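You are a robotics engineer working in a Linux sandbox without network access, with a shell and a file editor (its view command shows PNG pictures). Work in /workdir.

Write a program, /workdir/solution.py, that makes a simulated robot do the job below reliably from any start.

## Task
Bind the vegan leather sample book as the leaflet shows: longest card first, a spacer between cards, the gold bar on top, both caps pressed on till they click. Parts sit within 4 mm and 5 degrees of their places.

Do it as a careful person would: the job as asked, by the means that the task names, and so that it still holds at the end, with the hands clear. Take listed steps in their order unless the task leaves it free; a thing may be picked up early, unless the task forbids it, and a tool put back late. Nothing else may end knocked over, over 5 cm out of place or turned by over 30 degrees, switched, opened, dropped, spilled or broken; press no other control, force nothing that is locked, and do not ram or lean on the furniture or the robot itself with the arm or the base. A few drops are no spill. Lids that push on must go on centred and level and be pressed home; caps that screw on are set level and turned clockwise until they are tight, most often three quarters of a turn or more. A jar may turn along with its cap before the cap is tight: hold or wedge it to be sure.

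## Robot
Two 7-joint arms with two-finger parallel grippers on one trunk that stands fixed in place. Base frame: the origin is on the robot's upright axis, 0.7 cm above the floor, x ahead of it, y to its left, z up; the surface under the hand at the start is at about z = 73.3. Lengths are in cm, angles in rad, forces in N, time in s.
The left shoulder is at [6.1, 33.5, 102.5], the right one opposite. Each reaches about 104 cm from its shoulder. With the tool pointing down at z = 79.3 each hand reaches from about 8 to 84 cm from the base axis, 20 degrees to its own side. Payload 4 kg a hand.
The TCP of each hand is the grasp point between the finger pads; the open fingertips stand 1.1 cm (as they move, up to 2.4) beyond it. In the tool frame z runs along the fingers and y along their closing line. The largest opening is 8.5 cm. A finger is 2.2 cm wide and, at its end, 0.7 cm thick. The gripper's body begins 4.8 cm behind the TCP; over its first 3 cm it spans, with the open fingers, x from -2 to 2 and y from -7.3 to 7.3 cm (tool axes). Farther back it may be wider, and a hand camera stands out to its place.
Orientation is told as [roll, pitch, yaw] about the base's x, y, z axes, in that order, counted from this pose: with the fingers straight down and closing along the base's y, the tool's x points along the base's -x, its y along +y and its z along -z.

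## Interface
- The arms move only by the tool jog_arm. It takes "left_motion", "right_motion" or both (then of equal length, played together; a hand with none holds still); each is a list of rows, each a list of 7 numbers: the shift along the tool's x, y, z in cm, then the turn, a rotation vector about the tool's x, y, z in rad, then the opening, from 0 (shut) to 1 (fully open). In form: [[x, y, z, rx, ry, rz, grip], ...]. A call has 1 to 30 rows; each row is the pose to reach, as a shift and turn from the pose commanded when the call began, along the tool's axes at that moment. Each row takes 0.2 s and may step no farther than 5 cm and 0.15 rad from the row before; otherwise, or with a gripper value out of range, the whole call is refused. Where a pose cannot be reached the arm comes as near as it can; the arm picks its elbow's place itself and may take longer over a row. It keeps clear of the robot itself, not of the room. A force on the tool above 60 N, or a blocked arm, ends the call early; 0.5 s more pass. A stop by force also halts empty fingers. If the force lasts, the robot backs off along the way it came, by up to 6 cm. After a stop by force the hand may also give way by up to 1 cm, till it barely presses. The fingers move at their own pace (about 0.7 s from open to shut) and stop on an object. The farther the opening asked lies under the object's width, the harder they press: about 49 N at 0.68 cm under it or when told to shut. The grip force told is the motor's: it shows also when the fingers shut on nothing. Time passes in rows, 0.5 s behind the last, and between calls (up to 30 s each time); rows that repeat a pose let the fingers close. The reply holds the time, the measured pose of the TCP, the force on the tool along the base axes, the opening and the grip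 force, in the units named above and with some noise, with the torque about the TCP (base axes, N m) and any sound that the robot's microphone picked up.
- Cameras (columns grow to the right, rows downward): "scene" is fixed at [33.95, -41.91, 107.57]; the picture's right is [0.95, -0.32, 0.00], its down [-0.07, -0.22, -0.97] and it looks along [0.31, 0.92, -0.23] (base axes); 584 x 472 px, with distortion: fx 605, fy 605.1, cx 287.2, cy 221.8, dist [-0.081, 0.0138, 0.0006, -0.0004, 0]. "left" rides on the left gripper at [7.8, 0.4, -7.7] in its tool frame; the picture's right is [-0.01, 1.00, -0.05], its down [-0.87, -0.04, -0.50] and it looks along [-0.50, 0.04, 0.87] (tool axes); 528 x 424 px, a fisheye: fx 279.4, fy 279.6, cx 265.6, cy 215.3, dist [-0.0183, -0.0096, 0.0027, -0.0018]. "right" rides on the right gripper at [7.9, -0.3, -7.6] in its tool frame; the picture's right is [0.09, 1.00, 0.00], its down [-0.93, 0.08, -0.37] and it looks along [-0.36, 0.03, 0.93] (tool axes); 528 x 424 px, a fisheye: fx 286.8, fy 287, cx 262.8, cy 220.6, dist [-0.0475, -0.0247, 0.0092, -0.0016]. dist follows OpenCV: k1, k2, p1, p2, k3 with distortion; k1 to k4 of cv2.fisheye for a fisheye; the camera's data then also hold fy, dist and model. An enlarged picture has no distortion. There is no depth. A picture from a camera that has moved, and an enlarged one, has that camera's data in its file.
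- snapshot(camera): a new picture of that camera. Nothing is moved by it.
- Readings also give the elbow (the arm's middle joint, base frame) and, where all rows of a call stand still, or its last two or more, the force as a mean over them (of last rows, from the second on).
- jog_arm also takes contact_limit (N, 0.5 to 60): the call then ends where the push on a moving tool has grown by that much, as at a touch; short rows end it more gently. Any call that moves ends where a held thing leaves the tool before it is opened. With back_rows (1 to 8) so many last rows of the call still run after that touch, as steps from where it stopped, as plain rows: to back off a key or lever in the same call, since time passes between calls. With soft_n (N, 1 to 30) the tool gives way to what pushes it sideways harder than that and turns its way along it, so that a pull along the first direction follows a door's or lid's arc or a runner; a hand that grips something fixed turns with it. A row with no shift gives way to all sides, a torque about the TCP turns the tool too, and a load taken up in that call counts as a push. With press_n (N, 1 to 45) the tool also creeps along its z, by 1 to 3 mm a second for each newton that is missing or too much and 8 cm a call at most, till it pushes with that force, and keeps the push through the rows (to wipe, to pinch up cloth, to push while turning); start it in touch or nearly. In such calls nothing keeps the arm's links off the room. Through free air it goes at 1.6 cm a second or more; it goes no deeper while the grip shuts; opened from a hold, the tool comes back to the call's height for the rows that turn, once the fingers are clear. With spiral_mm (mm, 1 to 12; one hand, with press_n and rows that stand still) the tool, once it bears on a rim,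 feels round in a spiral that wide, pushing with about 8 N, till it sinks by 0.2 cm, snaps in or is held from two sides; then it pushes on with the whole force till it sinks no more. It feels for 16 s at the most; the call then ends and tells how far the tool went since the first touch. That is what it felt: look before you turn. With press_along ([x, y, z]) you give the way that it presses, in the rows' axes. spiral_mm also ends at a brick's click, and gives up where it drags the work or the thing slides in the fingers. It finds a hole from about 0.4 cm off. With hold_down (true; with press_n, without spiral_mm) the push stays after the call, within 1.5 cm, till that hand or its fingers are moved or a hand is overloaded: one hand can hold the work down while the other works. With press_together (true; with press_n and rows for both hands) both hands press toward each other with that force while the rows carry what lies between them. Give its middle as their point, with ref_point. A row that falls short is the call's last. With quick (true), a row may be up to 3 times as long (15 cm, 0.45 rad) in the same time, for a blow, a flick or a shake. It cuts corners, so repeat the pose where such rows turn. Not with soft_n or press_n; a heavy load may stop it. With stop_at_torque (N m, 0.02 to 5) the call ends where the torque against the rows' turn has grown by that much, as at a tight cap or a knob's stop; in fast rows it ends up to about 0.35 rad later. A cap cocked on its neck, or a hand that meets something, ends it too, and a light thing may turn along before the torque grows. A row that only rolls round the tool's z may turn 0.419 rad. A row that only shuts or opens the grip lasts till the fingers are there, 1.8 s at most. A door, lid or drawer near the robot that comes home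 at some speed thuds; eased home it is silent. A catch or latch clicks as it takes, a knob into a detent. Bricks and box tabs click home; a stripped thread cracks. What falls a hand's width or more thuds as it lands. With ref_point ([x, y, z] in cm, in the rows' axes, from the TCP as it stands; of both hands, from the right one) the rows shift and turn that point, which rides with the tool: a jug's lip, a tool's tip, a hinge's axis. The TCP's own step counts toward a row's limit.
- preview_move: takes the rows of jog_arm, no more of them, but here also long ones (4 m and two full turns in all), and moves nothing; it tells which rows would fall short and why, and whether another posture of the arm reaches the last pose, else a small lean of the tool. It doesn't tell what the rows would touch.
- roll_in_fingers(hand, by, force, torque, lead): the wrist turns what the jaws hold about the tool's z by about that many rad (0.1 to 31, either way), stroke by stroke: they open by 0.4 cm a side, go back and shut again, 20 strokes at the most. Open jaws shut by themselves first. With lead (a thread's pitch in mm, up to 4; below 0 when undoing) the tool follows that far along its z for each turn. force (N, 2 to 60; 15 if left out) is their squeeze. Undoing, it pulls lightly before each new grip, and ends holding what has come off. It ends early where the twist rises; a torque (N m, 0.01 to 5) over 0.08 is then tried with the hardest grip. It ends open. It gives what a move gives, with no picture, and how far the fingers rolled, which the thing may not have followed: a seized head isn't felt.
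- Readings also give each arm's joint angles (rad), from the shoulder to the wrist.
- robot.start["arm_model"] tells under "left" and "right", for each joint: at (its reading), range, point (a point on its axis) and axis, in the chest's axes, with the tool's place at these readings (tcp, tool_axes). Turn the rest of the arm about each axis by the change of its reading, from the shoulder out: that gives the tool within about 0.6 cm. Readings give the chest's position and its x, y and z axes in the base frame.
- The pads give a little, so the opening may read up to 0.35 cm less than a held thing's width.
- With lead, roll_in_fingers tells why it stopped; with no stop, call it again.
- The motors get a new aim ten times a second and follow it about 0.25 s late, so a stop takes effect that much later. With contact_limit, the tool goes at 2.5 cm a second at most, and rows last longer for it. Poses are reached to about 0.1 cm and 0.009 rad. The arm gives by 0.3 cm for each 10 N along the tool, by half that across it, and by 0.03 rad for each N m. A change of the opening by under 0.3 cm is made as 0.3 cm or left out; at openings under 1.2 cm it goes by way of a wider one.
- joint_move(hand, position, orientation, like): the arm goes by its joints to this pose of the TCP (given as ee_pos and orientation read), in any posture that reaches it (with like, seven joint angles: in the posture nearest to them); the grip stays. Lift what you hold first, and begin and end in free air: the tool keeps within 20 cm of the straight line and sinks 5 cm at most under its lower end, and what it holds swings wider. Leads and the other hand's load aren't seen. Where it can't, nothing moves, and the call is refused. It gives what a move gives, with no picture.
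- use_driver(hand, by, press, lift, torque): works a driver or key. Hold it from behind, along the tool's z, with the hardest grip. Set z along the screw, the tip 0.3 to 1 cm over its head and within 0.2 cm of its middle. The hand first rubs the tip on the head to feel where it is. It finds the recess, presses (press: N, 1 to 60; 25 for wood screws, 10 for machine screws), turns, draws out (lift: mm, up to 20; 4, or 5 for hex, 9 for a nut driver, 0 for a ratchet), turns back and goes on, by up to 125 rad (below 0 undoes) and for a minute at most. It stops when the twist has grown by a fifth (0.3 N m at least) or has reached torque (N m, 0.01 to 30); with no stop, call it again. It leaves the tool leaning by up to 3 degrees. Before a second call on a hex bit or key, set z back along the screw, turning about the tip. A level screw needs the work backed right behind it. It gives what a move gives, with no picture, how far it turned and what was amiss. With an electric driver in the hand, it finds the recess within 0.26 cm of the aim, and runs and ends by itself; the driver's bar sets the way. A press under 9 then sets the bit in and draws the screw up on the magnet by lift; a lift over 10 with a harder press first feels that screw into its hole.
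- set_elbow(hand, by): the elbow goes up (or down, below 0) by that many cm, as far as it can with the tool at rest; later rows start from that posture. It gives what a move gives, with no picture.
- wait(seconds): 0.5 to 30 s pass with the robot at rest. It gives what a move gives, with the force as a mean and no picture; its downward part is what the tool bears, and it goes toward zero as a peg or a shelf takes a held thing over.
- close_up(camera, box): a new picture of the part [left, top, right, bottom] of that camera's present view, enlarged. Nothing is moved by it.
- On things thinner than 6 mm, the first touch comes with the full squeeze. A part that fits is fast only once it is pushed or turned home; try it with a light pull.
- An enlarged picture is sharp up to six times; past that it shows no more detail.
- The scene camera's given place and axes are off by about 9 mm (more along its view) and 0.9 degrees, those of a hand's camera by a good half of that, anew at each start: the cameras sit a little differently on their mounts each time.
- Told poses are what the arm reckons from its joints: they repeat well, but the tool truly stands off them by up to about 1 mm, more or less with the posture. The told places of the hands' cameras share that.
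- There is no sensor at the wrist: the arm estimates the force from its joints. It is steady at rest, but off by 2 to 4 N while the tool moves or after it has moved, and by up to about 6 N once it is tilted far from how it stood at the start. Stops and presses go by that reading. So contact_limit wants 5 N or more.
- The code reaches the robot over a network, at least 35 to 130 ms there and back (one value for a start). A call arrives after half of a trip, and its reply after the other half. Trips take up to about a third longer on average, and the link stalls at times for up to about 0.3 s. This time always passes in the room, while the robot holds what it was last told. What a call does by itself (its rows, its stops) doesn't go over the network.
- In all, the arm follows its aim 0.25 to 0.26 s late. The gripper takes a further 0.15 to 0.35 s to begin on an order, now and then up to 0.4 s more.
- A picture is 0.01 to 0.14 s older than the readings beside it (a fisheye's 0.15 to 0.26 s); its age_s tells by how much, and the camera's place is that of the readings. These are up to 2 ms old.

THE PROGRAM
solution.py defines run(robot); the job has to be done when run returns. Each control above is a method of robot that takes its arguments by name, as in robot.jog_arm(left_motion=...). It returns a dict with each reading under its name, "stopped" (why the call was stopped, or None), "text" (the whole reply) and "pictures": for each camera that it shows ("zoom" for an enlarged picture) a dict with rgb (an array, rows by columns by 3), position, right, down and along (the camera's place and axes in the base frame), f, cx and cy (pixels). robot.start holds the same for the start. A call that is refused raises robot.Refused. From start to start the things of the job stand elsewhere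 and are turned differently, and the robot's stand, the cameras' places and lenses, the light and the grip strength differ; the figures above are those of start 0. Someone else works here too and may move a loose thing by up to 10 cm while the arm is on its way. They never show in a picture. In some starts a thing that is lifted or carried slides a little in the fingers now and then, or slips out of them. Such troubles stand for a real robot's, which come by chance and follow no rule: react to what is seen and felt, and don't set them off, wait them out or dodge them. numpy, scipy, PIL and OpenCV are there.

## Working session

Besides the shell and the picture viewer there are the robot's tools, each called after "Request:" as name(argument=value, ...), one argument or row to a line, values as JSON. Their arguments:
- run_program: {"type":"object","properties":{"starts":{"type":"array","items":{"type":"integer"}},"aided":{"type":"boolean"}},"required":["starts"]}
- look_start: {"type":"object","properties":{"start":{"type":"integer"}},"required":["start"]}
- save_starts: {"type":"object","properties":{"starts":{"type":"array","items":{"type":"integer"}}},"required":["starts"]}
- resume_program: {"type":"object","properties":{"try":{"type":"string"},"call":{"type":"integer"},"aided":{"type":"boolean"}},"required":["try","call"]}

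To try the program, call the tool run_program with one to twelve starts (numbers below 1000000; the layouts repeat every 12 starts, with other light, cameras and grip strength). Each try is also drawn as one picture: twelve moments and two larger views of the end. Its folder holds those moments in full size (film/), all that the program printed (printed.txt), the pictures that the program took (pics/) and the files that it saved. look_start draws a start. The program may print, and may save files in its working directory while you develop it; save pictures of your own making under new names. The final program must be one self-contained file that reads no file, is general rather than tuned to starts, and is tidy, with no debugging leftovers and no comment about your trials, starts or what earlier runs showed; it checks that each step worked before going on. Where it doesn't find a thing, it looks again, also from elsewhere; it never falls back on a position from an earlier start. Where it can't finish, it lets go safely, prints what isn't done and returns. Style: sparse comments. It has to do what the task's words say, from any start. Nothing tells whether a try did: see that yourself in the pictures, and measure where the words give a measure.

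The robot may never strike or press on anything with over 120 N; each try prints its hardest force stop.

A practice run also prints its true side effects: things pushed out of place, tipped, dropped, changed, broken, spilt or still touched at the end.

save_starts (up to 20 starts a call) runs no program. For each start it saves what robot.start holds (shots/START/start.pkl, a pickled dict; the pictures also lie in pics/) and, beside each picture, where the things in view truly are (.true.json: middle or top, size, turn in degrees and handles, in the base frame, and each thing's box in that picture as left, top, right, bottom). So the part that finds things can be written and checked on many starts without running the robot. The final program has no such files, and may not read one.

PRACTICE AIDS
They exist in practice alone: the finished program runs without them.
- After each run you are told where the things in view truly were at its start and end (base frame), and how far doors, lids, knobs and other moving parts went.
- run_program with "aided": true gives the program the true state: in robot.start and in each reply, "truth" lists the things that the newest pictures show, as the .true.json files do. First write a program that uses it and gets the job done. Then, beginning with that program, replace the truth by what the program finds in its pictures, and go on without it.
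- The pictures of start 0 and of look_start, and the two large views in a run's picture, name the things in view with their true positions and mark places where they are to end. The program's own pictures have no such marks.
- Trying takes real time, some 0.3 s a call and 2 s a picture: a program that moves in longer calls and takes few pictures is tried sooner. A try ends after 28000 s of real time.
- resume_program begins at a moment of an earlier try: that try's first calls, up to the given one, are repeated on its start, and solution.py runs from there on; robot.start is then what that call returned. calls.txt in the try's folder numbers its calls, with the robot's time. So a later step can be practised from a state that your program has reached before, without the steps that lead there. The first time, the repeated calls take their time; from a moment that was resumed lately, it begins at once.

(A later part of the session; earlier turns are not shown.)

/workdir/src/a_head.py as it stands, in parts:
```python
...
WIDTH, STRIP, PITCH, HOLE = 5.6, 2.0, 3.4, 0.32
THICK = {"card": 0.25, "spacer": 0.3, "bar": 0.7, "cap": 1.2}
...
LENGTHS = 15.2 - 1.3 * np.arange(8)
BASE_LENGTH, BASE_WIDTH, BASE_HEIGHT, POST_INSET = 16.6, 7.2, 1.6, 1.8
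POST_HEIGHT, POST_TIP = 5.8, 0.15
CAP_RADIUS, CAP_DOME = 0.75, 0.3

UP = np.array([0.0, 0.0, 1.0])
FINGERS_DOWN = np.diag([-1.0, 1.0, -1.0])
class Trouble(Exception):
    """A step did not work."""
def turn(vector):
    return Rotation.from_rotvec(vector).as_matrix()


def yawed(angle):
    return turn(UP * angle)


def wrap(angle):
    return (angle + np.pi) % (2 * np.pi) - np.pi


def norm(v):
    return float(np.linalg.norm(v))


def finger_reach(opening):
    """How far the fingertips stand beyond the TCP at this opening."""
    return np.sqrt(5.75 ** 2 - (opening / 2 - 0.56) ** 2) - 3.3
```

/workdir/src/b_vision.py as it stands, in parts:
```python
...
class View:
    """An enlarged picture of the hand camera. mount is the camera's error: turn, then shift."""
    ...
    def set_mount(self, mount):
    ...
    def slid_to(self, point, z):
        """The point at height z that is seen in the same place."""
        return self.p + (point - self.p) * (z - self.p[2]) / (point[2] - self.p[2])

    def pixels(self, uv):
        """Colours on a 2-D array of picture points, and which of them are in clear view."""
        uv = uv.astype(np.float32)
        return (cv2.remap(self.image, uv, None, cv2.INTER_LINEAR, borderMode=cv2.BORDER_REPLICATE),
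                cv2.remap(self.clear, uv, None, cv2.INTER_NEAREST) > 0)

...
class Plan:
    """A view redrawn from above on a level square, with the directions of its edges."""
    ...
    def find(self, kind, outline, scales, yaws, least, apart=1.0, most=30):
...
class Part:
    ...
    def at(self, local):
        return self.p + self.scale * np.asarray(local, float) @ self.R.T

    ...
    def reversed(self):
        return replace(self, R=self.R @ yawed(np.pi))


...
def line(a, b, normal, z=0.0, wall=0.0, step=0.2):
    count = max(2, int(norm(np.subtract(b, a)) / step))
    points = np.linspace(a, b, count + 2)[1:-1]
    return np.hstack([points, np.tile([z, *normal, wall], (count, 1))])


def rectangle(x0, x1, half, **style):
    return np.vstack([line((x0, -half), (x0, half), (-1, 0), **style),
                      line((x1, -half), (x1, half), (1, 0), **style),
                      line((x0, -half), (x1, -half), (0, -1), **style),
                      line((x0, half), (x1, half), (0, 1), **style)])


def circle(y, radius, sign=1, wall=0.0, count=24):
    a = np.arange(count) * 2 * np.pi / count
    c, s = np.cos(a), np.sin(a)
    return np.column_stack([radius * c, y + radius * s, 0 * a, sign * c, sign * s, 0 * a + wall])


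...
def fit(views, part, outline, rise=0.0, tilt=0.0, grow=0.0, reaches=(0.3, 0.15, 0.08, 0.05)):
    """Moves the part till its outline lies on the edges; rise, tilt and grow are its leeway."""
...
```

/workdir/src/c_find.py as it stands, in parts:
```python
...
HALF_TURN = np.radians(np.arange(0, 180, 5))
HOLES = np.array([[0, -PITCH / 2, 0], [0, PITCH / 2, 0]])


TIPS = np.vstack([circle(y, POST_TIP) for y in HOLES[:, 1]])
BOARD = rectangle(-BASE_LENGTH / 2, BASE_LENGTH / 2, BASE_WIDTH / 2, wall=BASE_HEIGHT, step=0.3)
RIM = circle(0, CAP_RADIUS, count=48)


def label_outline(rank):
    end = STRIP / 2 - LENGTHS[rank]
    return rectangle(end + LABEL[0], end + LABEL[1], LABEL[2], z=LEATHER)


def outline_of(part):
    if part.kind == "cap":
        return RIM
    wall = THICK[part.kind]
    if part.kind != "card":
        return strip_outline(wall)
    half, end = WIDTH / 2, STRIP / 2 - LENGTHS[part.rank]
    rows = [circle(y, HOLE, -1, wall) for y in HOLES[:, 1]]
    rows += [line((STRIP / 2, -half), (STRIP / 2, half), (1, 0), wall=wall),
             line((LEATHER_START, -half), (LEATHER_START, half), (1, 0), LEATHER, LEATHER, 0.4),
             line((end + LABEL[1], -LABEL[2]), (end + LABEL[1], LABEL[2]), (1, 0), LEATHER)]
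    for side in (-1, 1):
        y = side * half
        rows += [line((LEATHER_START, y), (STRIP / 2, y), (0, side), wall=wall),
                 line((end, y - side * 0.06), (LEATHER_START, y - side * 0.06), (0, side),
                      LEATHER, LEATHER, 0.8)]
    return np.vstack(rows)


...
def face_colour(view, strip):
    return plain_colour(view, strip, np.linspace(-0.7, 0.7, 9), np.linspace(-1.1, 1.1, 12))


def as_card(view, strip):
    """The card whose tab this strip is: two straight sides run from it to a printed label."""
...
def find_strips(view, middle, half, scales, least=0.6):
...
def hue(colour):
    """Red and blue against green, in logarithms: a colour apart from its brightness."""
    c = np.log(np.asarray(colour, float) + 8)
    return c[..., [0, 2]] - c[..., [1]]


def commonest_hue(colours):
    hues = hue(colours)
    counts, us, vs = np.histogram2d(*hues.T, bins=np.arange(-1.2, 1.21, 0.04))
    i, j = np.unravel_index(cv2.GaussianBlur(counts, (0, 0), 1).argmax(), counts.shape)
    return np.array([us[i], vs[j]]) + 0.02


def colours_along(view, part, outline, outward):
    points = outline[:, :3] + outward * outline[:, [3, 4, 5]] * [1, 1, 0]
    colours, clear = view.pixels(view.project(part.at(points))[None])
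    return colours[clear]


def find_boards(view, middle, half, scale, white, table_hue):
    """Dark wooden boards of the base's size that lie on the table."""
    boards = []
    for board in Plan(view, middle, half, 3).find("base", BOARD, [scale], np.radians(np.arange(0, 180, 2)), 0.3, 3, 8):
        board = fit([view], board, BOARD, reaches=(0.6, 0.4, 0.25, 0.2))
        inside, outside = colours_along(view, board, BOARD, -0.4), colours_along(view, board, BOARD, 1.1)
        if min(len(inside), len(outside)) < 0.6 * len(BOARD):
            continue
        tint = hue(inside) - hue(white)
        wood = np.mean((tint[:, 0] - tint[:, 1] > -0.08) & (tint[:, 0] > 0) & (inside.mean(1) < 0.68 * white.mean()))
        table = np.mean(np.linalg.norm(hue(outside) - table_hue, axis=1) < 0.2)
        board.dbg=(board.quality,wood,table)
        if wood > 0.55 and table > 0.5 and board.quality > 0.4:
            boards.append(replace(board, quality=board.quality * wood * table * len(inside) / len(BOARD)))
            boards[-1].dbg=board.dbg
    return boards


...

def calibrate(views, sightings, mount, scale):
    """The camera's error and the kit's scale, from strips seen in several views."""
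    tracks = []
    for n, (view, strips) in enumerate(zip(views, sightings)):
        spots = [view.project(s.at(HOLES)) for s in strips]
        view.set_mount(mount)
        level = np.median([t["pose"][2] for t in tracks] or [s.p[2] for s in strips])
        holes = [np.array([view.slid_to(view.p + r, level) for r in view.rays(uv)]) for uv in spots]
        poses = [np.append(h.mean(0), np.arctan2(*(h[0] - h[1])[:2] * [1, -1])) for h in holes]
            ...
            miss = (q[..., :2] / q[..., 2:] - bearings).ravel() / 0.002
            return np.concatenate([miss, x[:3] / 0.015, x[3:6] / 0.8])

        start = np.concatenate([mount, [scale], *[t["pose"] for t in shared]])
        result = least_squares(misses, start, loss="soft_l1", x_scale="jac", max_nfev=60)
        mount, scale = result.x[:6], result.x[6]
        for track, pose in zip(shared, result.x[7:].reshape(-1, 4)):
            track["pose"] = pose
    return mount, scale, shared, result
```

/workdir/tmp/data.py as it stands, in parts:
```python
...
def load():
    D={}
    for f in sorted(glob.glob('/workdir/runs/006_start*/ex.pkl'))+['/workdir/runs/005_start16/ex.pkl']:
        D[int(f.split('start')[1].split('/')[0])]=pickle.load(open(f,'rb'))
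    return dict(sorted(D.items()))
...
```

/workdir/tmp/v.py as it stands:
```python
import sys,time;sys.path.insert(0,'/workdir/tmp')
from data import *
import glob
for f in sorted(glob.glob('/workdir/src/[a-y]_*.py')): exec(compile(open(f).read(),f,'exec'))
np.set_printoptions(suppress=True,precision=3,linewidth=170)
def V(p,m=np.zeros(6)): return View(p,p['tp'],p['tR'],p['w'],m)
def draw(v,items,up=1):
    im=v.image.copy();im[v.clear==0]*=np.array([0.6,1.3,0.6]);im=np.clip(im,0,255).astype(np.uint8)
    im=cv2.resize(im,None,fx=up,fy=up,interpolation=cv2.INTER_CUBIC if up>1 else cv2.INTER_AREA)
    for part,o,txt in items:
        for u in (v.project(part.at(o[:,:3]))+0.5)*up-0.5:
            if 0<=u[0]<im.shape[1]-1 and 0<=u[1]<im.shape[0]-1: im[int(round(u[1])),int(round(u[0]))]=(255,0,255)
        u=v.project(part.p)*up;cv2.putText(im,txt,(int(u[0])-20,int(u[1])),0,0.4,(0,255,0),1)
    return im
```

View /workdir/tmp/a.png

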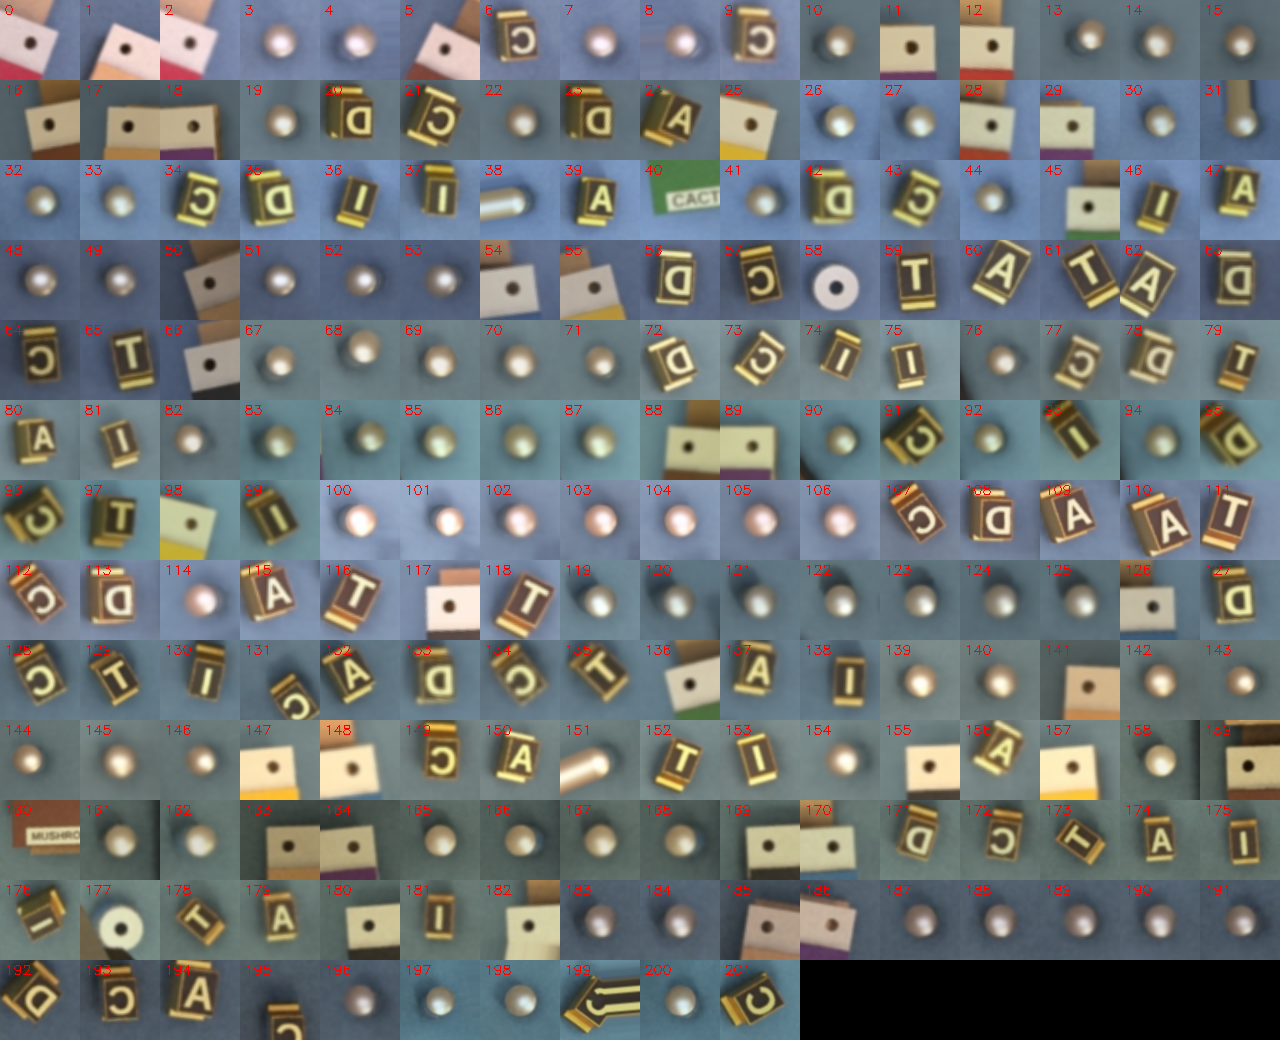

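```bash
cd /workdir && python3 - <<'E'
s=open('src/c_find.py').read()
a=s.index('def find_boards');b=s.index('def calibrate')
s=s[:a]+'''def share_of(colours, wanted_hue):
    return np.mean(np.linalg.norm(hue(colours) - wanted_hue, axis=1) < 0.2) if len(colours) else 0.0


def find_boards(view, middle, half, scale, white, table_hue):
    """Dark wooden boards of the base's size that lie on the table."""
    boards = []
    yaws = np.radians(np.arange(0, 180, 2))
    for board in Plan(view, middle, half, 3).find("base", BOARD, [scale], yaws, 0.3, 3, 8):
        board = fit([view], board, BOARD, reaches=(0.6, 0.4, 0.25, 0.2))
        inside = colours_along(view, board, BOARD, -0.4)
        if len(inside) < 0.6 * len(BOARD):
            continue
        red, blue = (hue(inside) - hue(white)).T
        wood = np.mean((red - blue > -0.08) & (red > 0) & (inside.mean(1) < 0.68 * white.mean()))
        table = share_of(colours_along(view, board, BOARD, 1.1), table_hue)
        if wood > 0.4 and table > 0.5 and board.quality > 0.4:
            boards.append(replace(board, quality=board.quality * wood * table * len(inside) / len(BOARD)))
    return boards


def find_caps(view, middle, half, scale, white, table_hue):
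    """Upright caps: a round rim about a dome that shines without a colour of its own."""
    caps = []
    res = float(np.clip(0.6 * view.f / norm(view.p - middle), 8, 14))
    scales = scale * np.array([0.95, 1, 1.06])
    for rough in Plan(view, middle, half, res).find("cap", RIM, scales, [0], 0.7, 1.0, 20):
        cap = fit([view], rough, RIM, grow=0.05, reaches=(0.15, 0.08, 0.05))
        rings = [colours_along(view, cap, RIM, -d) for d in (0.15, 0.3, 0.45, 0.6, 0.7)]
        if len(rings[3]) < len(RIM) / 2:
            continue
        dome = np.vstack(rings)
        grey = norm(np.median(hue(dome), axis=0) - hue(white)) < 0.25
        dim, bright = np.percentile(dome.mean(1), [5, 97])
        if grey and bright > 0.6 * white.mean() and dim > 0.33 * bright and rings[3].mean() > 0.58 * bright:
            table = share_of(colours_along(view, cap, RIM, 0.7), table_hue)
            caps.append(replace(cap, scale=scale, quality=rough.quality * (1 + table) / 2))
    return caps


'''+s[b:]
a=s.index('def label_outline');b=s.index('def outline_of')
s=s[:a]+s[b:]
s=s.replace('''    return mount, scale, shared, result''','''    return mount, scale, [t["pose"][:3] for t in tracks if len(t["seen"]) > 2]''')
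s=s.replace('''PITCH / 2, 0]])


TIPS''','''PITCH / 2, 0]])
TIPS''')
open('src/c_find.py','w').write(s)
E
cat > src/d_hand.py <<'E'


# ---------------------------------------------------------------- the hand

def leaning(heading, lean):
    """The tool's axes with the fingers and the camera pointing toward this heading."""
    return yawed(heading) @ turn([0, -lean, 0]) @ yawed(np.pi) @ FINGERS_DOWN


def twist(R):
    return Rotation.from_matrix(R).as_rotvec()


def pose_in(reply, side):
    R = Rotation.from_euler("xyz", reply[side + "_orientation"]).as_matrix() @ FINGERS_DOWN
    return np.array(reply[side + "_ee_pos"], float), R


class Arm:
    """The left arm's chain of joints."""

    def __init__(self, start):
        self.model = {k: np.array(v, float) for k, v in start["arm_model"]["left"].items()}
        self.chest_p, self.chest_R = np.array(start["chest position"]), np.array(start["chest axes"]).T

    def pose(self, angles):
        m = self.model
        turns = Rotation.from_rotvec(m["axis"] * (angles - m["at"])[:, None]).as_matrix()
        p, R = m["tcp"], m["tool_axes"].T
        for point, T in zip(m["point"][::-1], turns[::-1]):
            p, R = point + T @ (p - point), T @ R
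        return self.chest_p + self.chest_R @ p, self.chest_R @ R

    def solve(self, p, R):
        """Joint angles with the elbow up and the wrist unwound, or None if out of reach."""
        out = p - self.chest_p - self.model["point"][1]
        bearing, heading = np.arctan2(out[1], out[0]), np.arctan2(R[0, 1], -R[1, 1])
        low, high = self.model["range"].T + [[0.08], [-0.08]]
        seed = np.clip([-bearing, 0.7, 0, 1.5, 0, 0.5, wrap(bearing - heading)], low + 0.01, high - 0.01)

        def misses(angles):
            q, S = self.pose(angles)
            return np.concatenate([q - p, 30 * twist(S @ R.T), [0.1 * angles[2], 0.07 * angles[4]]])

        result = least_squares(misses, seed, bounds=(low, high), max_nfev=60)
        return result.x if norm(result.fun[:6]) < 0.1 else None


class Hand:
    def __init__(self, robot):
        self.robot, self.arm = robot, Arm(robot.start)
        self.mount = np.zeros(6)
        self.asked = FULL_OPENING
        self.read(robot.start)
        self.aim_p, self.aim_R = self.p, self.R
        self.settled = True
        self.lens = robot.start["pictures"]["left"]
        self.lens_p = self.R.T @ (self.lens["position"] - self.p)
        self.lens_R = self.R.T @ np.column_stack([self.lens[k] for k in ("right", "down", "along")])

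    def read(self, reply):
        self.p, self.R = pose_in(reply, "left")
        self.opening = reply["left_grip_width"]
        self.force = np.array(reply["left_wrist_force"])
        self.angles = np.array(reply["left_joint angles"])
        self.stopped, self.text = reply.get("stopped"), reply.get("text", "")

    def arrived(self, reply, p, R):
        """Rows count from the commanded pose, so track it, within a little of the measured one."""
        self.read(reply)
        self.settled = False
        if self.stopped:
            p, R = self.p, self.R
        self.aim_p = self.p + np.clip(p - self.p, -0.07, 0.07)
        self.aim_R = turn(np.clip(twist(R @ self.R.T), -0.005, 0.005)) @ self.R

    def jog(self, p, R=None, step=2.0, rest=0, **options):
        """A straight move; tells whether it ran to its end."""
        R = self.aim_R if R is None else R
        way = np.concatenate([self.aim_R.T @ (p - self.aim_p), twist(self.aim_R.T @ R)])
        count = int(np.clip(np.ceil(max(norm(way[:3]) / step, norm(way[3:]) / 0.1)), 1, 30 - rest))
        rows = [[*map(float, way * min(k / count, 1)), self.asked / FULL_OPENING]
                for k in range(1, count + rest + 1)]
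        self.arrived(self.robot.jog_arm(left_motion=rows, **options), p, R)
        return not self.stopped

    def set_opening(self, opening):
        self.asked = float(np.clip(opening, 0, FULL_OPENING))
        self.jog(self.aim_p, rest=2)

    def travel(self, p, R, splits=3):
        """A move by the joints, in hops short enough to stay near the straight line."""
        goal = self.arm.solve(p, R)
        if goal is None:
            raise Trouble("a pose is out of reach")
        shares = np.linspace(0, 1, 7)[:, None]
        path = np.array([self.arm.pose(self.angles + t * (goal - self.angles))[0] for t in shares])
        stray = path - (path[0] + shares * (path[-1] - path[0]))
        halfway = (self.p + p) / 2, turn(twist(R @ self.R.T) / 2) @ self.R
        if splits and (stray[:, 2].min() < -0.6 or abs(stray).max() > 2) and self.reaches(*halfway):
            return self.travel(*halfway, splits - 1) and self.travel(p, R, splits - 1)
        orientation = Rotation.from_matrix(R @ FINGERS_DOWN).as_euler("xyz")
        try:
            reply = self.robot.joint_move(hand="left", position=p.tolist(),
                                          orientation=orientation.tolist(), like=goal.tolist())
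        except self.robot.Refused:
            return self.jog(p, R)
        self.arrived(reply, p, R)
        return not self.stopped

    def reaches(self, p, R):
        return self.arm.solve(p, R) is not None

    def settle(self):
        if not self.settled:
            self.read(self.robot.wait(seconds=0.5))
            self.settled = True

    def look(self, middle, half):
        """An enlarged picture of a level disc."""
        self.settle()
        ring = middle + circle(0, half)[:, :3]
        q = (((ring - self.p) @ self.R - self.lens_p) @ self.lens_R - self.mount[3:]) @ turn(self.mount[:3])
        off = np.hypot(q[:, :1], q[:, 1:2]) + 1e-9
        uv = [self.lens["cx"], self.lens["cy"]] + self.lens["f"] * np.arctan2(off, q[:, 2:]) * q[:, :2] / off
        size = np.array(self.lens["rgb"].shape[1::-1])
        low = np.clip(uv.min(0), 0, size - 40)
        high = np.clip(uv.max(0), low + 40, size)
        reply = self.robot.close_up(camera="left", box=[int(v) for v in (*low, *high)])
        return View(reply["pictures"]["zoom"], self.p, self.R, self.opening, self.mount)
E
sed -i 's/^UP = np.array/FULL_OPENING, LEAN = 8.5, np.radians(30)\nUP = np.array/' src/a_head.py
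python3 -c "
import pickle
s=pickle.load(open('shots/0/start.pkl','rb'))
print({k:(type(v).__name__) for k,v in s['arm_model']['left'].items()}); print(s['arm_model']['left']['range'], s['arm_model']['left']['point']); print(list(s.keys()))
"; sed -n '/^def run/,$p' runs/006_start0/solution.py; tail -5 runs/006_start0/calls.txt | cut -c1-250
```

```text
{'at': 'list', 'range': 'list', 'point': 'list', 'axis': 'list', 'slides': 'list', 'tcp': 'list', 'tool_axes': 'list'}
[[-3.05433, 3.05433], [-2.19911, 2.19911], [-3.05433, 3.05433], [0.03491, 2.53073], [-3.05433, 3.05433], [-2.04204, 2.04204], [-3.05433, 3.05433]] [[6.0, 33.0, -12.84], [6.07, 33.53, 0.0], [9.65, 33.7, 20.74], [13.45, 32.68, 41.42], [31.65, 42.41, 38.43], [40.75, 47.62, 36.94], [40.76, 47.61, 20.19]]
['stopped', 'text', 'clock', 'left_ee_pos', 'left_orientation', 'left_wrist_force', 'left_torque', 'left_grip_width', 'left_gripper_force', 'left_joint angles', 'left_elbow', 'right_ee_pos', 'right_orientation', 'right_wrist_force', 'right_torque', 'right_grip_width', 'right_gripper_force', 'right_joint angles', 'right_elbow', 'chest position', 'chest axes', 'pictures', 'arm_model']
def run(robot):
    L=Arm(robot);Rr=Arm(robot,'right');K=Kin(robot.start)
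    T=robot.start['truth'];base=[t for t in T if 'base' in t['name']][0];zt=base['foot_top_z'][0]
    Rr.go([33,-20,106])
    fly(L,K,[55,45,110],lean(0,15))
    for y in [70,45,20]:
        fly(L,K,[60,y,107],lean(0,15))
        pass
        look(L,[54,y,zt+2],19,'survey');look(L,[77,y,zt+2],19,'survey');look(L,[66,y,zt+2],28,'wide')
    c=np.mean([t['centre'] for t in T if 'spacer' in t['name']],0)
    for psi,th,h in [(0,5,12),(75,45,10),(-75,45,10),(-110,10,14),(0,30,6)]:
        R=lean(psi,th);fly(L,K,c+[0,0,h]-R[:,2]*[1,1,0]*5,R);look(L,c,11,'cal')
    psi=base['yaw']+90;s=base['size'][1]/16.3;u=np.array([np.cos(np.radians(psi)),np.sin(np.radians(psi)),0])
    tip=np.array(base['centre'])+u*6.5*s;tip[2]=base['foot_top_z'][1]
    fly(L,K,tip-u*12+[0,0,12],lean(psi,30));look(L,tip-u*6-[0,0,6],13,'base')
    for b in [7,2]:
        fly(L,K,tip-u*b+[0,0,3],lean(psi,30));look(L,tip,3.2,'posts')
    L.go(L.p+[0,0,8])
    for nm in ['cork','vinyl','pineapple']:
        t=[t for t in T if nm in t['name']][0];psi=t['yaw']+90;c=np.array(t['centre'])
        u=np.array([np.cos(np.radians(psi)),np.sin(np.radians(psi)),0])
        fly(L,K,c-u*2+[0,0,11],lean(psi,30));look(L,c,9,nm)
    for p in L.pics: p['truth']=T
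    pickle.dump(L.pics,open('ex.pkl','wb'))
48 80.2 s wait
49 80.2 s close_up
50 81.9 s joint_move
51 83.0 s wait
52 83.0 s close_up
```

```bash
cd /workdir && cat tmp/t2.py; cat tmp/t4.py | head -40; grep -n "fly\|REF" runs/006_start7/printed.txt | cut -c1-200
```

```text
from v import *
D=load();O=strip_outline(0.3);CAL={}
for s,P in D.items():
    views=[V(p) for p in P if p['tag']=='survey'][2:3]+[V(p) for p in P if p['tag']=='cal']
    S=[]
    for v in views:
        mid=v.slid_to(v.p+v.rays(np.array([264.,264])),75.8)
        F=Plan(v,mid,18,8).find('strip',O,[0.84,0.91,0.98,1.05,1.12,1.2],HALF_TURN,0.6)
        G=[fit([v],f,O,grow=0.1,tilt=0.01) for f in F]
        S.append([g for g in G if g.quality>0.85 and strip_kind(v,g) and g.sd<0.2 and g.c.max()<130])
    t=time.time();m,sc,tr,r=calibrate(views,S,np.zeros(6),1.0)
    T=P[0]['truth'];ts=np.mean([t['size'][1] for t in T if 'card' in t['name']])/LENGTHS.mean()
    sp=np.array([t['centre'] for t in T if 'spacer' in t['name']])+[0,0,0.15*ts]
    e=np.array([k['pose'][:3]-sp[np.linalg.norm(sp-k['pose'][:3],axis=1).argmin()] for k in tr])
    print(s,[len(x) for x in S],m,'scale %.4f'%(sc/ts),'err',e.mean(0),e.std(0),'rms %.2f'%np.sqrt(np.mean(r.fun**2)),'%.1f'%(time.time()-t))
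    CAL[s]=(m,ts,sc)
print(np.sqrt(np.diag(np.linalg.inv(r.jac.T@r.jac)))[:11])
pickle.dump(CAL,open('cal.pkl','wb'))
from v import *
D=load();CAL=pickle.load(open('cal.pkl','rb'))
H=np.vstack([circle(y,HOLE,-1,0.2) for y in (-1.7,1.7)])
bad=[];lb=[]
for s,P in D.items():
    m,ts,sc=CAL[s];T=P[0]['truth'];cards=[t for t in T if 'card' in t['name']]
    res=np.zeros((8,3),int);W=[];Q=[];SP=[];OT=[];TB=[]
    for p in [p for p in P if p['tag'] in('survey','cal','cork','vinyl')]:
        v=V(p,m);mid=v.slid_to(v.p+v.rays(np.array([264.,264])),T[1]['centre'][2])
        if p['tag']=='survey':TB.append(v.image[::8,::8].reshape(-1,3))
        for f in find_strips(v,mid,24,[sc]):
            c=as_card(v,f);col=face_colour(v,f)
            hs=[np.array(t['centre'])+yawed(np.radians(t['yaw']+90))@[t['size'][1]/2-sc,0,0] for t in cards]
            d=[norm(h-f.p) for h in hs];k=int(np.argmin(d))
            if d[k]<0.6: res[k,0 if c and c.rank==k and np.cos(c.yaw)>0 else 1 if c is None else 2]+=1;W.append(col);c and Q.append(c.quality);ff=f if np.cos(f.yaw)>0 else f.reversed();ok=c and c.rank==k and np.cos(c.yaw)>0;vis=v.patch(ff,[1.5-LENGTHS[k]],[-1,0,1])[1].all();(not ok and (c or vis)) and (bad.append(v.patch(ff,np.arange(9,-16,-1/16),np.arange(3.5,-3.5,-1/16))[0]),lb.append((s,k,c and (c.rank,round(float(c.quality),2)))))
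            elif min(norm(t['centre']-f.p) for t in T if 'spacer' in t['name'])<0.6:
                SP.append(col)
                if c: print('spacer as card',c.quality)
            else: OT.append((f.p[:2].round(0).tolist(),round(float(f.quality),2),col.astype(int).tolist(),c is not None))
    print(s,'ok',res[:,0],'none',res[:,1],'wrong',res[:,2].sum(),np.sort(Q)[:4],[o for o in OT if o[3]])
grid(bad[:32],16,labels=lb)
2:REFUSED [74.95585324 51.28962907 93.        ] [-0.41  1.31  1.38  0.11 -1.89  1.88  1.68] 1.0857852596347466 it found no way there; nothing moved
```

```bash
cd /workdir && cat > src/e_bench.py <<'E'


# ---------------------------------------------------------------- the bench

def best_apart(parts, distance):
    kept = []
    for part in sorted(parts, key=lambda p: -p.quality):
        if all(norm((part.p - other.p)[:2]) > distance for other in kept):
            kept.append(part)
    return kept


class Bench:
    """What is known of the things on the table, and the looks that tell it."""

    def __init__(self, hand):
        self.hand = hand
        self.scale, self.table_z, self.tray_z = 1.0, TABLE_ABOUT, TABLE_ABOUT + TRAY_HEIGHT
        self.white = self.table_hue = self.posts = None
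        self.parts = []

    def overview(self, ahead=0.0):
        views = []
        for y in (20, 45, 70)[::1 if self.hand.p[1] < 45 else -1]:
            self.hand.travel(np.array([60 + ahead, y, self.table_z + 33]), leaning(0, 0.26))
            views += [self.hand.look(np.array([x, y, self.tray_z]), 19) for x in (54, 77)]
        return views

    def get_acquainted(self):
        """Looks over the table, then at the thickest cluster of strips from all sides."""
        hand = self.hand

        def strips_in(view):
            strips = find_strips(view, view.middle(self.tray_z), 20, np.linspace(0.84, 1.2, 6))
            return [s for s in strips if s.quality > 0.85]

        for ahead in (0, -6, 6):
            views = self.overview(ahead)
            seen = [strips_in(view) for view in views]
            clusters = [(view, [t for t in strips if norm(t.p - s.p) < 12.5])
                        for view, strips in zip(views, seen) for s in strips]
            if clusters:
                break
        else:
            raise Trouble("the parts were not found")
        colours = [face_colour(view, s) for view, strips in zip(views, seen) for s in strips]
        self.white = np.median(sorted(colours, key=lambda c: -c[2])[:7], axis=0)
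        self.table_hue = commonest_hue(np.vstack([view.image[view.clear > 0][::15] for view in views[::2]]))

        def dark(view, strips):
            return [s for s in strips if self.is_dark(face_colour(view, s))]

        first, cluster = max(((view, dark(view, c)) for view, c in clusters), key=lambda c: len(c[1]))
        middle = np.mean([s.p for s in cluster], axis=0)
        around, sightings = [first], [cluster]
        for heading, lean, height in ((0, 0.1, 14), (1.3, 0.78, 11), (0, 0.5, 9), (-1.3, 0.78, 11), (-1.9, 0.18, 14)):
            R = leaning(heading, lean)
            p = middle + height * UP - 5 * R[:, 2] * [1, 1, 0]
            if hand.reaches(p, R):
                hand.travel(p, R)
                around.append(hand.look(middle, 11))
                sightings.append(dark(around[-1], strips_in(around[-1])))
        hand.mount, self.scale, places = calibrate(around, sightings, hand.mount, self.scale)
        log("cal", hand.mount, self.scale, [len(s) for s in sightings], len(places))
        if len(places) < 3:
            raise Trouble("the camera could not be calibrated")
        self.tray_z = float(np.median(places, axis=0)[2])
        self.table_z = self.tray_z - TRAY_HEIGHT * self.scale
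        for view in views:
            view.set_mount(hand.mount)
        self.take_stock(views)
        self.find_base(views)

    def is_dark(self, colour):
        return colour.mean() < 0.56 * self.white.mean()

    def is_gold(self, colour):
        return colour[2] / colour[:2].mean() < 0.87 * self.white[2] / self.white[:2].mean()

    def true_to_scale(self, view, part):
        """The part moved along the line of sight till it has the kit's scale."""
        return replace(part, p=view.p + (part.p - view.p) * self.scale / part.scale, scale=self.scale)

    def parts_in(self, view, middle, half):
        above = view.p[2] - middle[2]
        scales = self.scale * np.unique(np.round(
            above / (view.p[2] - np.linspace(self.table_z + 0.3, max(self.tray_z, middle[2]), 4)) / 0.03) * 0.03)
        parts = []
        for strip in find_strips(view, middle, half, scales):
            colour = face_colour(view, strip)
            strip = self.true_to_scale(view, strip)
            card = None if self.is_dark(colour * 1.3) else as_card(view, strip)
            if card and card.quality > 0.82:
                parts.append(self.true_to_scale(view, card))
            elif self.is_dark(colour):
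                parts.append(replace(strip, kind="spacer"))
            elif self.is_gold(colour):
                parts.append(replace(strip, kind="bar"))
        return parts

    def caps_in(self, view, middle, half):
        middle = view.slid_to(middle, self.table_z + THICK["cap"] * self.scale)
        return find_caps(view, middle, half, self.scale, self.white, self.table_hue)

    def take_stock(self, views):
        seen = [part for view in views for finder in (self.parts_in, self.caps_in)
                for part in finder(view, view.middle(self.tray_z), 24)]
        self.parts = best_apart(seen, 1.5)
        for p in self.parts: log("stock", p)

    def find_base(self, views):
        z = self.table_z + BASE_HEIGHT * self.scale
        boards = [board for view in views for board in
                  find_boards(view, view.middle(z), 26, self.scale, self.white, self.table_hue)]
        for board in best_apart(boards, 2)[:3]:
            for way in sorted((board, board.reversed()), key=lambda b: -b.R[0, 0]):
                self.posts = replace(way, p=way.at([BASE_LENGTH / 2 - POST_INSET, 0, POST_HEIGHT]))
                if self.measure_posts():
                    return
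        raise Trouble("the base was not found")

    def tips_in(self, view, half):
        posts = self.posts
        yaws = posts.yaw + np.radians(np.arange(-6, 6.1, 1))
        found = Plan(view, posts.p, PITCH / 2 + half, 40).find("posts", TIPS, [self.scale], yaws, 0.5, 0.2, 1)
        log("tips", *found)
        return fit([view], found[0], TIPS, reaches=FINE) if found else None

    def measure_posts(self):
        """Sights the posts' tips from two sides."""
        hand, posts, views, sighted = self.hand, self.posts, [], []
        R = leaning(posts.yaw, LEAN)
        for side in (-4, 4):
            p = posts.p + posts.R @ [-6, side, 3.5]
            if hand.reaches(p, R):
                hand.travel(p, R)
                views.append(hand.look(posts.p, 3.5))
                sighted.append(self.tips_in(views[-1], 1.3))
        if len(views) < 2 or None in sighted:
            return False
        rays = [tips.p - view.p for view, tips in zip(views, sighted)]
        shares = np.linalg.lstsq(np.column_stack([rays[0], -rays[1]]), views[1].p - views[0].p, rcond=None)[0]
        tips = fit(views, replace(sighted[0], p=views[0].p + shares[0] * rays[0]), TIPS, rise=0.5, reaches=FINE)
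        log("posts", posts, tips, tips.p[2] - (BASE_HEIGHT + POST_HEIGHT) * self.scale)
        if tips.quality < 0.6 or abs(tips.p[2] - posts.p[2]) > 0.8:
            return False
        self.posts = tips
        self.table_z = tips.p[2] - (BASE_HEIGHT + POST_HEIGHT) * self.scale
        return True
E
cat > src/f_job.py <<'E'


# ---------------------------------------------------------------- the job

def footprint(part):
    if part.kind == "cap":
        return part.at(RIM[:, :3])
    length = LENGTHS[part.rank] if part.kind == "card" else STRIP
    return part.at(rectangle(STRIP / 2 - length, STRIP / 2, WIDTH / 2, step=0.1)[:, :3])


@dataclass
class Grasp:
    part: Part
    p: np.ndarray
    R: np.ndarray
    opening: float
    merit: float


class Binder:
    def __init__(self, robot):
        self.robot = robot
        self.hand = Hand(robot)
        self.bench = Bench(self.hand)
        self.held = None
        self.stack = 0.0

    def park_right_hand(self):
        p, R = pose_in(self.robot.start, "right")
        way = R.T @ ([33, -20, max(p[2], 106)] - p)
        count = int(norm(way) / 4) + 1
        self.robot.jog_arm(right_motion=[[*map(float, way * (k + 1) / count), 0, 0, 0, 1] for k in range(count)])

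    def grasp_at(self, part, x):
        bench = self.bench
        width = WIDTH * part.scale
        corner = part.p + part.R @ [x - 0.3, 0, -THICK[part.kind] * part.scale - 0.35]
        corner[2] = max(corner[2], bench.table_z + 0.08)
        others = [footprint(o) for o in bench.parts if norm(o.p - part.p) > 1.2] + [np.zeros((1, 3))]
        near = (np.vstack(others) - part.p) @ part.R
        ys = near[(abs(near[:, 0] - x - 0.2) < 1.4) & (near[:, 2] > -0.9), 1]
        gaps = np.array([np.min(side * ys[side * ys > 0], initial=9) for side in (1, -1)]) - width / 2
        room = np.clip((gaps - FINGER) / 2, 0.15, 0.5)
        room = np.minimum(room, room.min() + 0.2)
        R = part.R @ leaning(0, LEAN)
        p = corner + part.R[:, 1] * (room[0] - room[1]) / 2 - R @ [-1.1, 0, finger_reach(width)]
        return Grasp(part, p, R, width + room.sum(), min(gaps.min(), 2.0))

    def in_hand(self, part, p, R):
        return replace(part, p=R.T @ (part.p - p), R=R.T @ part.R)

    def tool_for(self, held, p):
        R = self.bench.posts.R @ held.R.T
        return p - R @ held.p, R

    def held_now(self):
        return replace(self.held, p=self.hand.p + self.hand.R @ self.held.p, R=self.hand.R @ self.held.R)

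    def best_grasp(self, parts):
        hand, bench = self.hand, self.bench
        grasps = []
        for part in parts:
            if part.kind == "card":
                middle = (STRIP - LENGTHS[part.rank]) / 2 * part.scale
                best = max(middle, -3.5)
                for x in np.arange(best + 1, 2 * middle + 0.5, -1.0):
                    grasp = self.grasp_at(part, x)
                    grasps.append(replace(grasp, merit=grasp.merit - 0.05 * abs(x - best)))
            else:
                for way in (part, part.reversed()):
                    grasp = self.grasp_at(way, 0)
                    grasps.append(replace(grasp, merit=grasp.merit - 0.1 * abs(wrap(way.yaw - bench.posts.yaw))))
        for grasp in sorted(grasps, key=lambda g: -g.merit):
            if hand.reaches(grasp.p, grasp.R) and hand.reaches(self.aloft(grasp.p) + 1.5 * UP, grasp.R):
                return grasp
        raise Trouble("a part is out of reach")

    def aloft(self, p):
        return np.array([p[0], p[1], self.bench.posts.p[2] + 3.6])

    def pick(self, kind, rank):
        hand, bench = self.hand, self.bench
        wanted = [p for p in bench.parts if (p.kind, p.rank) == (kind, rank)]
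        grasp = self.best_grasp(wanted if kind == "spacer" else wanted[:1])
        hand.travel(self.aloft(grasp.p), grasp.R)
        part = grasp.part
        length = LENGTHS[rank] if kind == "card" else STRIP
        view = hand.look(part.at([(STRIP - length) / 2, 0, 0]), 10)
        seen = bench.parts_in(view, part.p, 14)
        log("seen", *seen)
        bench.parts = seen + [p for p in bench.parts if all(norm(p.p - q.p) > 1.5 for q in seen)]
        part = min([p for p in seen if (p.kind, p.rank) == (kind, rank)], key=lambda p: norm(p.p - part.p))
        grasp = self.best_grasp([replace(part, R=yawed(part.yaw))])
        hand.asked = grasp.opening
        hand.jog(grasp.p + 1.8 * UP, grasp.R, rest=2)
        close = hand.look(part.at([-1, 0, 0]), 4.5)
        part = fit([view, close], grasp.part, outline_of(part), rise=0.5, tilt=0.02)
        log("close", part)
        grasp = self.best_grasp([replace(part, R=yawed(part.yaw))])
        log("grasp", grasp.merit, grasp.opening)
        hand.jog(grasp.p + 1.2 * UP, grasp.R)
        hand.jog(grasp.p, grasp.R, step=0.5, contact_limit=8)
        width = WIDTH * bench.scale
        hand.set_opening(width - 0.3)
        hand.settle()
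        bench.parts = [p for p in bench.parts if norm(p.p - part.p) > 1.2]
        self.held = self.in_hand(grasp.part, hand.p, hand.R)
        self.held.p[1] = 0
        hand.jog(self.aloft(hand.p))

    def thread(self):
        hand, bench = self.hand, self.bench
        thick = THICK[self.held.kind] * bench.scale
        camera_ahead = ((hand.lens_p - self.held.p) @ self.held.R)[0]
        back = max(camera_ahead + 3.5, 3.0)
        posts = bench.posts
        p, R = self.tool_for(self.held, posts.p + posts.R @ [-back, 0, thick + 0.5])
        hand.travel(self.aloft(p), R)
        view = hand.look(posts.p + posts.R @ [-back / 2 - 0.5, 0, 0], back / 2 + 2.5)
        part = fit([view], self.held_now(), outline_of(self.held), rise=0.3, tilt=0.03)
        tips = bench.tips_in(view, 0.8)
        log("held", self.held_now(), part, "posts", posts, tips)
        self.held = self.in_hand(part, hand.p, hand.R)
        bench.posts = posts = tips or posts
        p, R = self.tool_for(self.held, posts.p + (thick + 0.3) * UP)
        hand.jog(p, R)
        view = hand.look(posts.p, 3.5)
        part = fit([view], self.held_now(), outline_of(self.held), rise=0.3, tilt=0.03)
        log("over", self.held_now(), part, bench.tips_in(view, 0.8))
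        hand.jog(p - 1.2 * UP, R, step=0.3, contact_limit=8)
        seat = posts.p[2] - (POST_HEIGHT - self.stack) * bench.scale
        corner = p + R @ [-1.1, 0, finger_reach(hand.opening)]
        hand.jog(p + (seat + 0.1 - corner[2]) * UP, R, step=0.5, contact_limit=8)
        side(self)
        hand.set_opening(WIDTH * bench.scale + 1.0)
        self.stack += THICK[self.held.kind]
        self.held = None
        hand.jog(self.aloft(hand.p))
        hand.look(posts.p - 4 * UP, 6)

    def bind(self):
        self.park_right_hand()
        self.hand.travel(np.array([55.0, 45, 110]), leaning(0, 0.26), splits=0)
        self.bench.get_acquainted()
        for rank in range(8):
            for kind, which in (("card", rank), ("spacer" if rank < 7 else "bar", -1)):
                log("=====", kind, rank)
                self.pick(kind, which)
                self.thread()
            if rank == LAST:
                break


def run(robot):
    Binder(robot).bind()
E
cat > src/z_debug.py <<'E'


# ---- DEV ONLY
import pickle, traceback
np.set_printoptions(suppress=True, precision=3, linewidth=200)
LAST = 1
SHOTS = []
def _s(a):
    if isinstance(a, Part):
        t = np.degrees(twist(yawed(-a.yaw) @ a.R))
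        return "<%s%s %s yaw %.1f tilt %.1f %.1f s%.3f q%.2f>" % (a.kind, a.rank if a.rank >= 0 else "", a.p.round(2), np.degrees(a.yaw), t[0], t[1], a.scale, a.quality)
    return "%.3f" % a if isinstance(a, float) else str(a)
def log(*a): print(*map(_s, a))
def side(b, at=None, half=5):
    c = b.robot.start["pictures"]["scene"]
    q = ((b.hand.p if at is None else at) - c["position"]) @ np.column_stack([c[k] for k in ("right", "down", "along")])
    u = np.array([c["cx"], c["cy"]]) + c["f"] * q[:2] / q[2]; h = c["f"] * half / q[2]
    H, W = c["rgb"].shape[:2]
    box = np.clip([*(u - h), *(u + h)], 0, [W, H, W, H]).astype(int)
    if min(box[2:] - box[:2]) > 12: b.robot.close_up(camera="scene", box=box.tolist())
class Spy:
    def __init__(s, r): s.r, s.n, s.start, s.Refused = r, 0, r.start, r.Refused
    def __getattr__(s, name):
        def call(**k):
            s.n += 1
            try: r = getattr(s.r, name)(**k)
            except s.Refused as e:
                print("  #%d %s REFUSED %s" % (s.n, name, e)); raise
            if name != "close_up":
                odd = [l for l in r["text"].splitlines() if not l.startswith(("left_", "right_", "chest", "clock"))]
                print("  #%d %s" % (s.n, name), r["left_ee_pos"], "F", r["left_wrist_force"], "w", r["left_grip_width"], r["left_gripper_force"], "q", np.round(r["left_joint angles"], 1).tolist(), r["stopped"] or "", *odd)
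            else: print("  #%d pic %s %d" % (s.n, k["camera"], len(SHOTS)))
            return r
        return call
_View = View.__init__
def _init(self, picture, p, R, w, mount):
    _View(self, picture, p, R, w, mount)
    SHOTS.append(dict(picture, tp=p, tR=R, w=w, mount=mount))
View.__init__ = _init
_run = run
def run(robot):
    try: _run(Spy(robot))
    except Exception: print(traceback.format_exc())
    pickle.dump(SHOTS, open("ex.pkl", "wb"))
E
python3 - <<'E'
s=open('/workdir/src/a_head.py').read()
s=s.replace('''FULL_OPENING, LEAN = 8.5, np.radians(30)''','''TABLE_ABOUT, TRAY_HEIGHT = 73.8, 2.0
FULL_OPENING, FINGER, LEAN = 8.5, 0.75, np.radians(30)''')
open('/workdir/src/a_head.py','w').write(s)
s=open('/workdir/src/b_vision.py').read()
s=s.replace('''    def pixels(self, uv):''','''    def middle(self, z):
        return self.slid_to(self.p + self.rays(np.array(self.image.shape[1::-1]) / 2), z)

    def pixels(self, uv):''')
open('/workdir/src/b_vision.py','w').write(s)
s=open('/workdir/src/c_find.py').read()
s=s.replace('''RIM = circle(0, CAP_RADIUS, count=48)
''','''RIM = circle(0, CAP_RADIUS, count=48)
FINE = (0.08, 0.05, 0.04, 0.03)
''')
open('/workdir/src/c_find.py','w').write(s)
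E
cat > build.sh <<'E'
#!/bin/bash
cd /workdir; cat src/[a-z]_*.py > solution.py; python3 -m py_compile solution.py && python3 -m pyflakes solution.py 2>/dev/null
E
chmod +x build.sh; ./build.sh; echo ok
```

```text
ok
```

Request:
run_program(
  starts=[0],
)

```text
start 0: the program ran to its end; ended at 218 s after 156 calls; force stops 0; side effects: none; picture: runs/008_start0/film.png
truly, at the start (base frame, cm): sample book base middle [80.7, 35.2, 76.9], turned -86.0 degrees; cork sample card middle [74.2, 61.5, 75.3], turned -111.0 degrees; spacer strip middle [60.4, 45.5, 75.2], turned -23.0 degrees; vinyl sample card middle [71.4, 20.1, 75.3], turned -107.0 degrees; spacer strip middle [58.8, 41.4, 75.2], turned -16.0 degrees; pineapple sample card middle [69.3, 11.1, 75.3], turned -107.0 degrees; spacer strip middle [57.0, 37.3, 75.2], turned -11.0 degrees; grape sample card middle [72.7, 52.2, 75.3], turned -111.0 degrees; spacer strip middle [55.4, 32.4, 75.2], turned 174.0 degrees; cactus sample card middle [57.1, 24.5, 75.3], turned -107.0 degrees; spacer strip middle [67.2, 42.8, 75.2], turned -12.0 degrees; mushroom sample card middle [61.4, 66.4, 75.3], turned -111.0 degrees; spacer strip middle [65.0, 38.4, 75.2], turned 164.0 degrees; algae sample card middle [55.6, 15.3, 75.3], turned -107.0 degrees; spacer strip middle [63.4, 33.9, 75.2], turned 147.0 degrees; apple sample card middle [59.2, 57.4, 75.3], turned -111.0 degrees
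truly, at the end (base frame, cm): sample book base middle [80.6, 35.1, 76.9], turned -87.0 degrees; cork sample card middle [80.5, 35.1, 75.3], turned -87.0 degrees; spacer strip middle [86.9, 35.5, 76.0], turned -87.0 degrees; vinyl sample card middle [81.2, 35.3, 75.8], turned -87.0 degrees; spacer strip middle [58.8, 41.4, 75.2], turned -16.0 degrees; pineapple sample card middle [69.3, 11.1, 75.3], turned -107.0 degrees; spacer strip middle [57.0, 37.3, 75.2], turned -11.0 degrees; grape sample card middle [72.7, 52.2, 75.3], turned -111.0 degrees; spacer strip middle [87.0, 35.5, 75.4], turned 94.0 degrees; cactus sample card middle [57.1, 24.5, 75.3], turned -107.0 degrees; spacer strip middle [67.2, 42.8, 75.2], turned -12.0 degrees; mushroom sample card middle [61.4, 66.4, 75.3], turned -111.0 degrees; spacer strip middle [65.0, 38.4, 75.2], turned 164.0 degrees; algae sample card middle [55.6, 15.3, 75.3], turned -107.0 degrees; spacer strip middle [63.4, 33.9, 75.2], turned 147.0 degrees; apple sample card middle [59.2, 57.4, 75.3], turned -111.0 degrees
8, 76.99] F [0.1, 1.1, 3.5] w 5.52 17.8 q [0.3, 0.9, 0.4, 1.7, 0.5, 0.4, -1.7]  left joints allow a turn about the tool's z of: [5.236, -2.793]
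  #141 wait [60.23, 45.18, 76.99] F [0.2, 1.1, 3.5] w 5.52 18.0 q [0.3, 0.9, 0.4, 1.7, 0.5, 0.4, -1.7] 
  #142 jog_arm [60.19, 45.17, 84.26] F [-0.4, 0.3, 0.3] w 5.52 17.8 q [0.3, 0.7, 0.3, 1.7, 0.5, 0.6, -1.6]  left joints allow a turn about the tool's z of: [5.236, -2.793]
  #143 joint_move [70.4, 40.19, 84.28] F [-0.4, 1.0, 1.1] w 5.52 18.0 q [0.2, 0.8, 0.3, 1.6, 0.3, 0.4, -0.9] 
  #144 joint_move [80.63, 35.16, 84.25] F [-0.2, 0.1, 0.7] w 5.52 17.9 q [-0.0, 0.9, 0.0, 1.3, 0.0, 0.4, -0.1] 
  #145 wait [80.62, 35.16, 84.28] F [-0.3, 0.0, 0.9] w 5.52 17.4 q [-0.0, 0.9, 0.0, 1.3, 0.0, 0.4, -0.1] 
  #146 pic left 30
tips <posts [86.93 35.51 80.66] yaw 2.8 tilt 0.0 0.0 s0.986 q0.95>
held <spacer [80.98 35.19 82.62] yaw 4.1 tilt 0.0 -0.1 s0.986 q0.97> <spacer [80.95 35.21 82.48] yaw 4.2 tilt 0.0 0.6 s0.986 q0.73> posts <posts [87.05 35.59 80.66] yaw 3.8 tilt -0.0 -0.0 s0.986 q1.00> <posts [86.93 35.51 80.66] yaw 3.3 tilt -0.0 -0.0 s0.986 q1.00>
  #147 jog_arm [86.6, 35.49, 83.03] F [-2.0, -1.1, 0.3] w 5.52 17.2 q [-0.0, 1.0, 0.0, 1.0, 0.0, 0.6, -0.0]  left joints allow a turn about the tool's z of: [3.665, -3.491]
  #148 wait [86.56, 35.47, 83.08] F [-2.1, -1.2, 0.1] w 5.52 17.9 q [-0.0, 1.0, 0.0, 1.0, 0.0, 0.6, -0.0] 
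  #149 pic left 31
tips <posts [86.95 35.51 80.66] yaw 3.3 tilt 0.0 0.0 s0.986 q0.74>
over <spacer [86.92 35.51 81.29] yaw 3.1 tilt -0.2 -0.2 s0.986 q0.73> <spacer [86.92 35.51 81.44] yaw 3.0 tilt -0.5 0.0 s0.986 q0.95> <posts [86.94 35.51 80.66] yaw 3.3 tilt -0.0 0.0 s0.986 q0.92>
  #150 jog_arm [86.57, 35.47, 81.81] F [-1.4, -1.8, 2.9] w 5.52 18.1 q [-0.0, 1.1, 0.0, 1.0, 0.0, 0.5, -0.0]  left joints allow a turn about the tool's z of: [3.665, -3.491]
  #151 jog_arm [86.55, 35.49, 78.12] F [-1.5, -0.9, 3.1] w 5.52 18.2 q [-0.0, 1.1, 0.0, 1.0, 0.0, 0.5, -0.0]  left joints allow a turn about the tool's z of: [3.665, -3.665]
  #152 pic scene 32
  #153 jog_arm [86.55, 35.5, 78.11] F [-1.5, -0.8, 3.1] w 6.53 0.0 q [-0.0, 1.1, 0.0, 1.0, 0.0, 0.5, -0.0]  left joints allow a turn about the tool's z of: [3.665, -3.665]
  #154 jog_arm [86.5, 35.51, 84.28] F [-1.3, -0.2, -0.5] w 6.53 0.1 q [-0.0, 1.0, 0.0, 1.0, 0.0, 0.6, -0.0]  left joints allow a turn about the tool's z of: [3.665, -3.491]
  #155 wait [86.53, 35.5, 84.2] F [-1.3, -0.5, -0.1] w 6.53 0.0 q [-0.0, 1.0, 0.0, 1.0, 0.0, 0.6, -0.0] 
  #156 pic left 32
```

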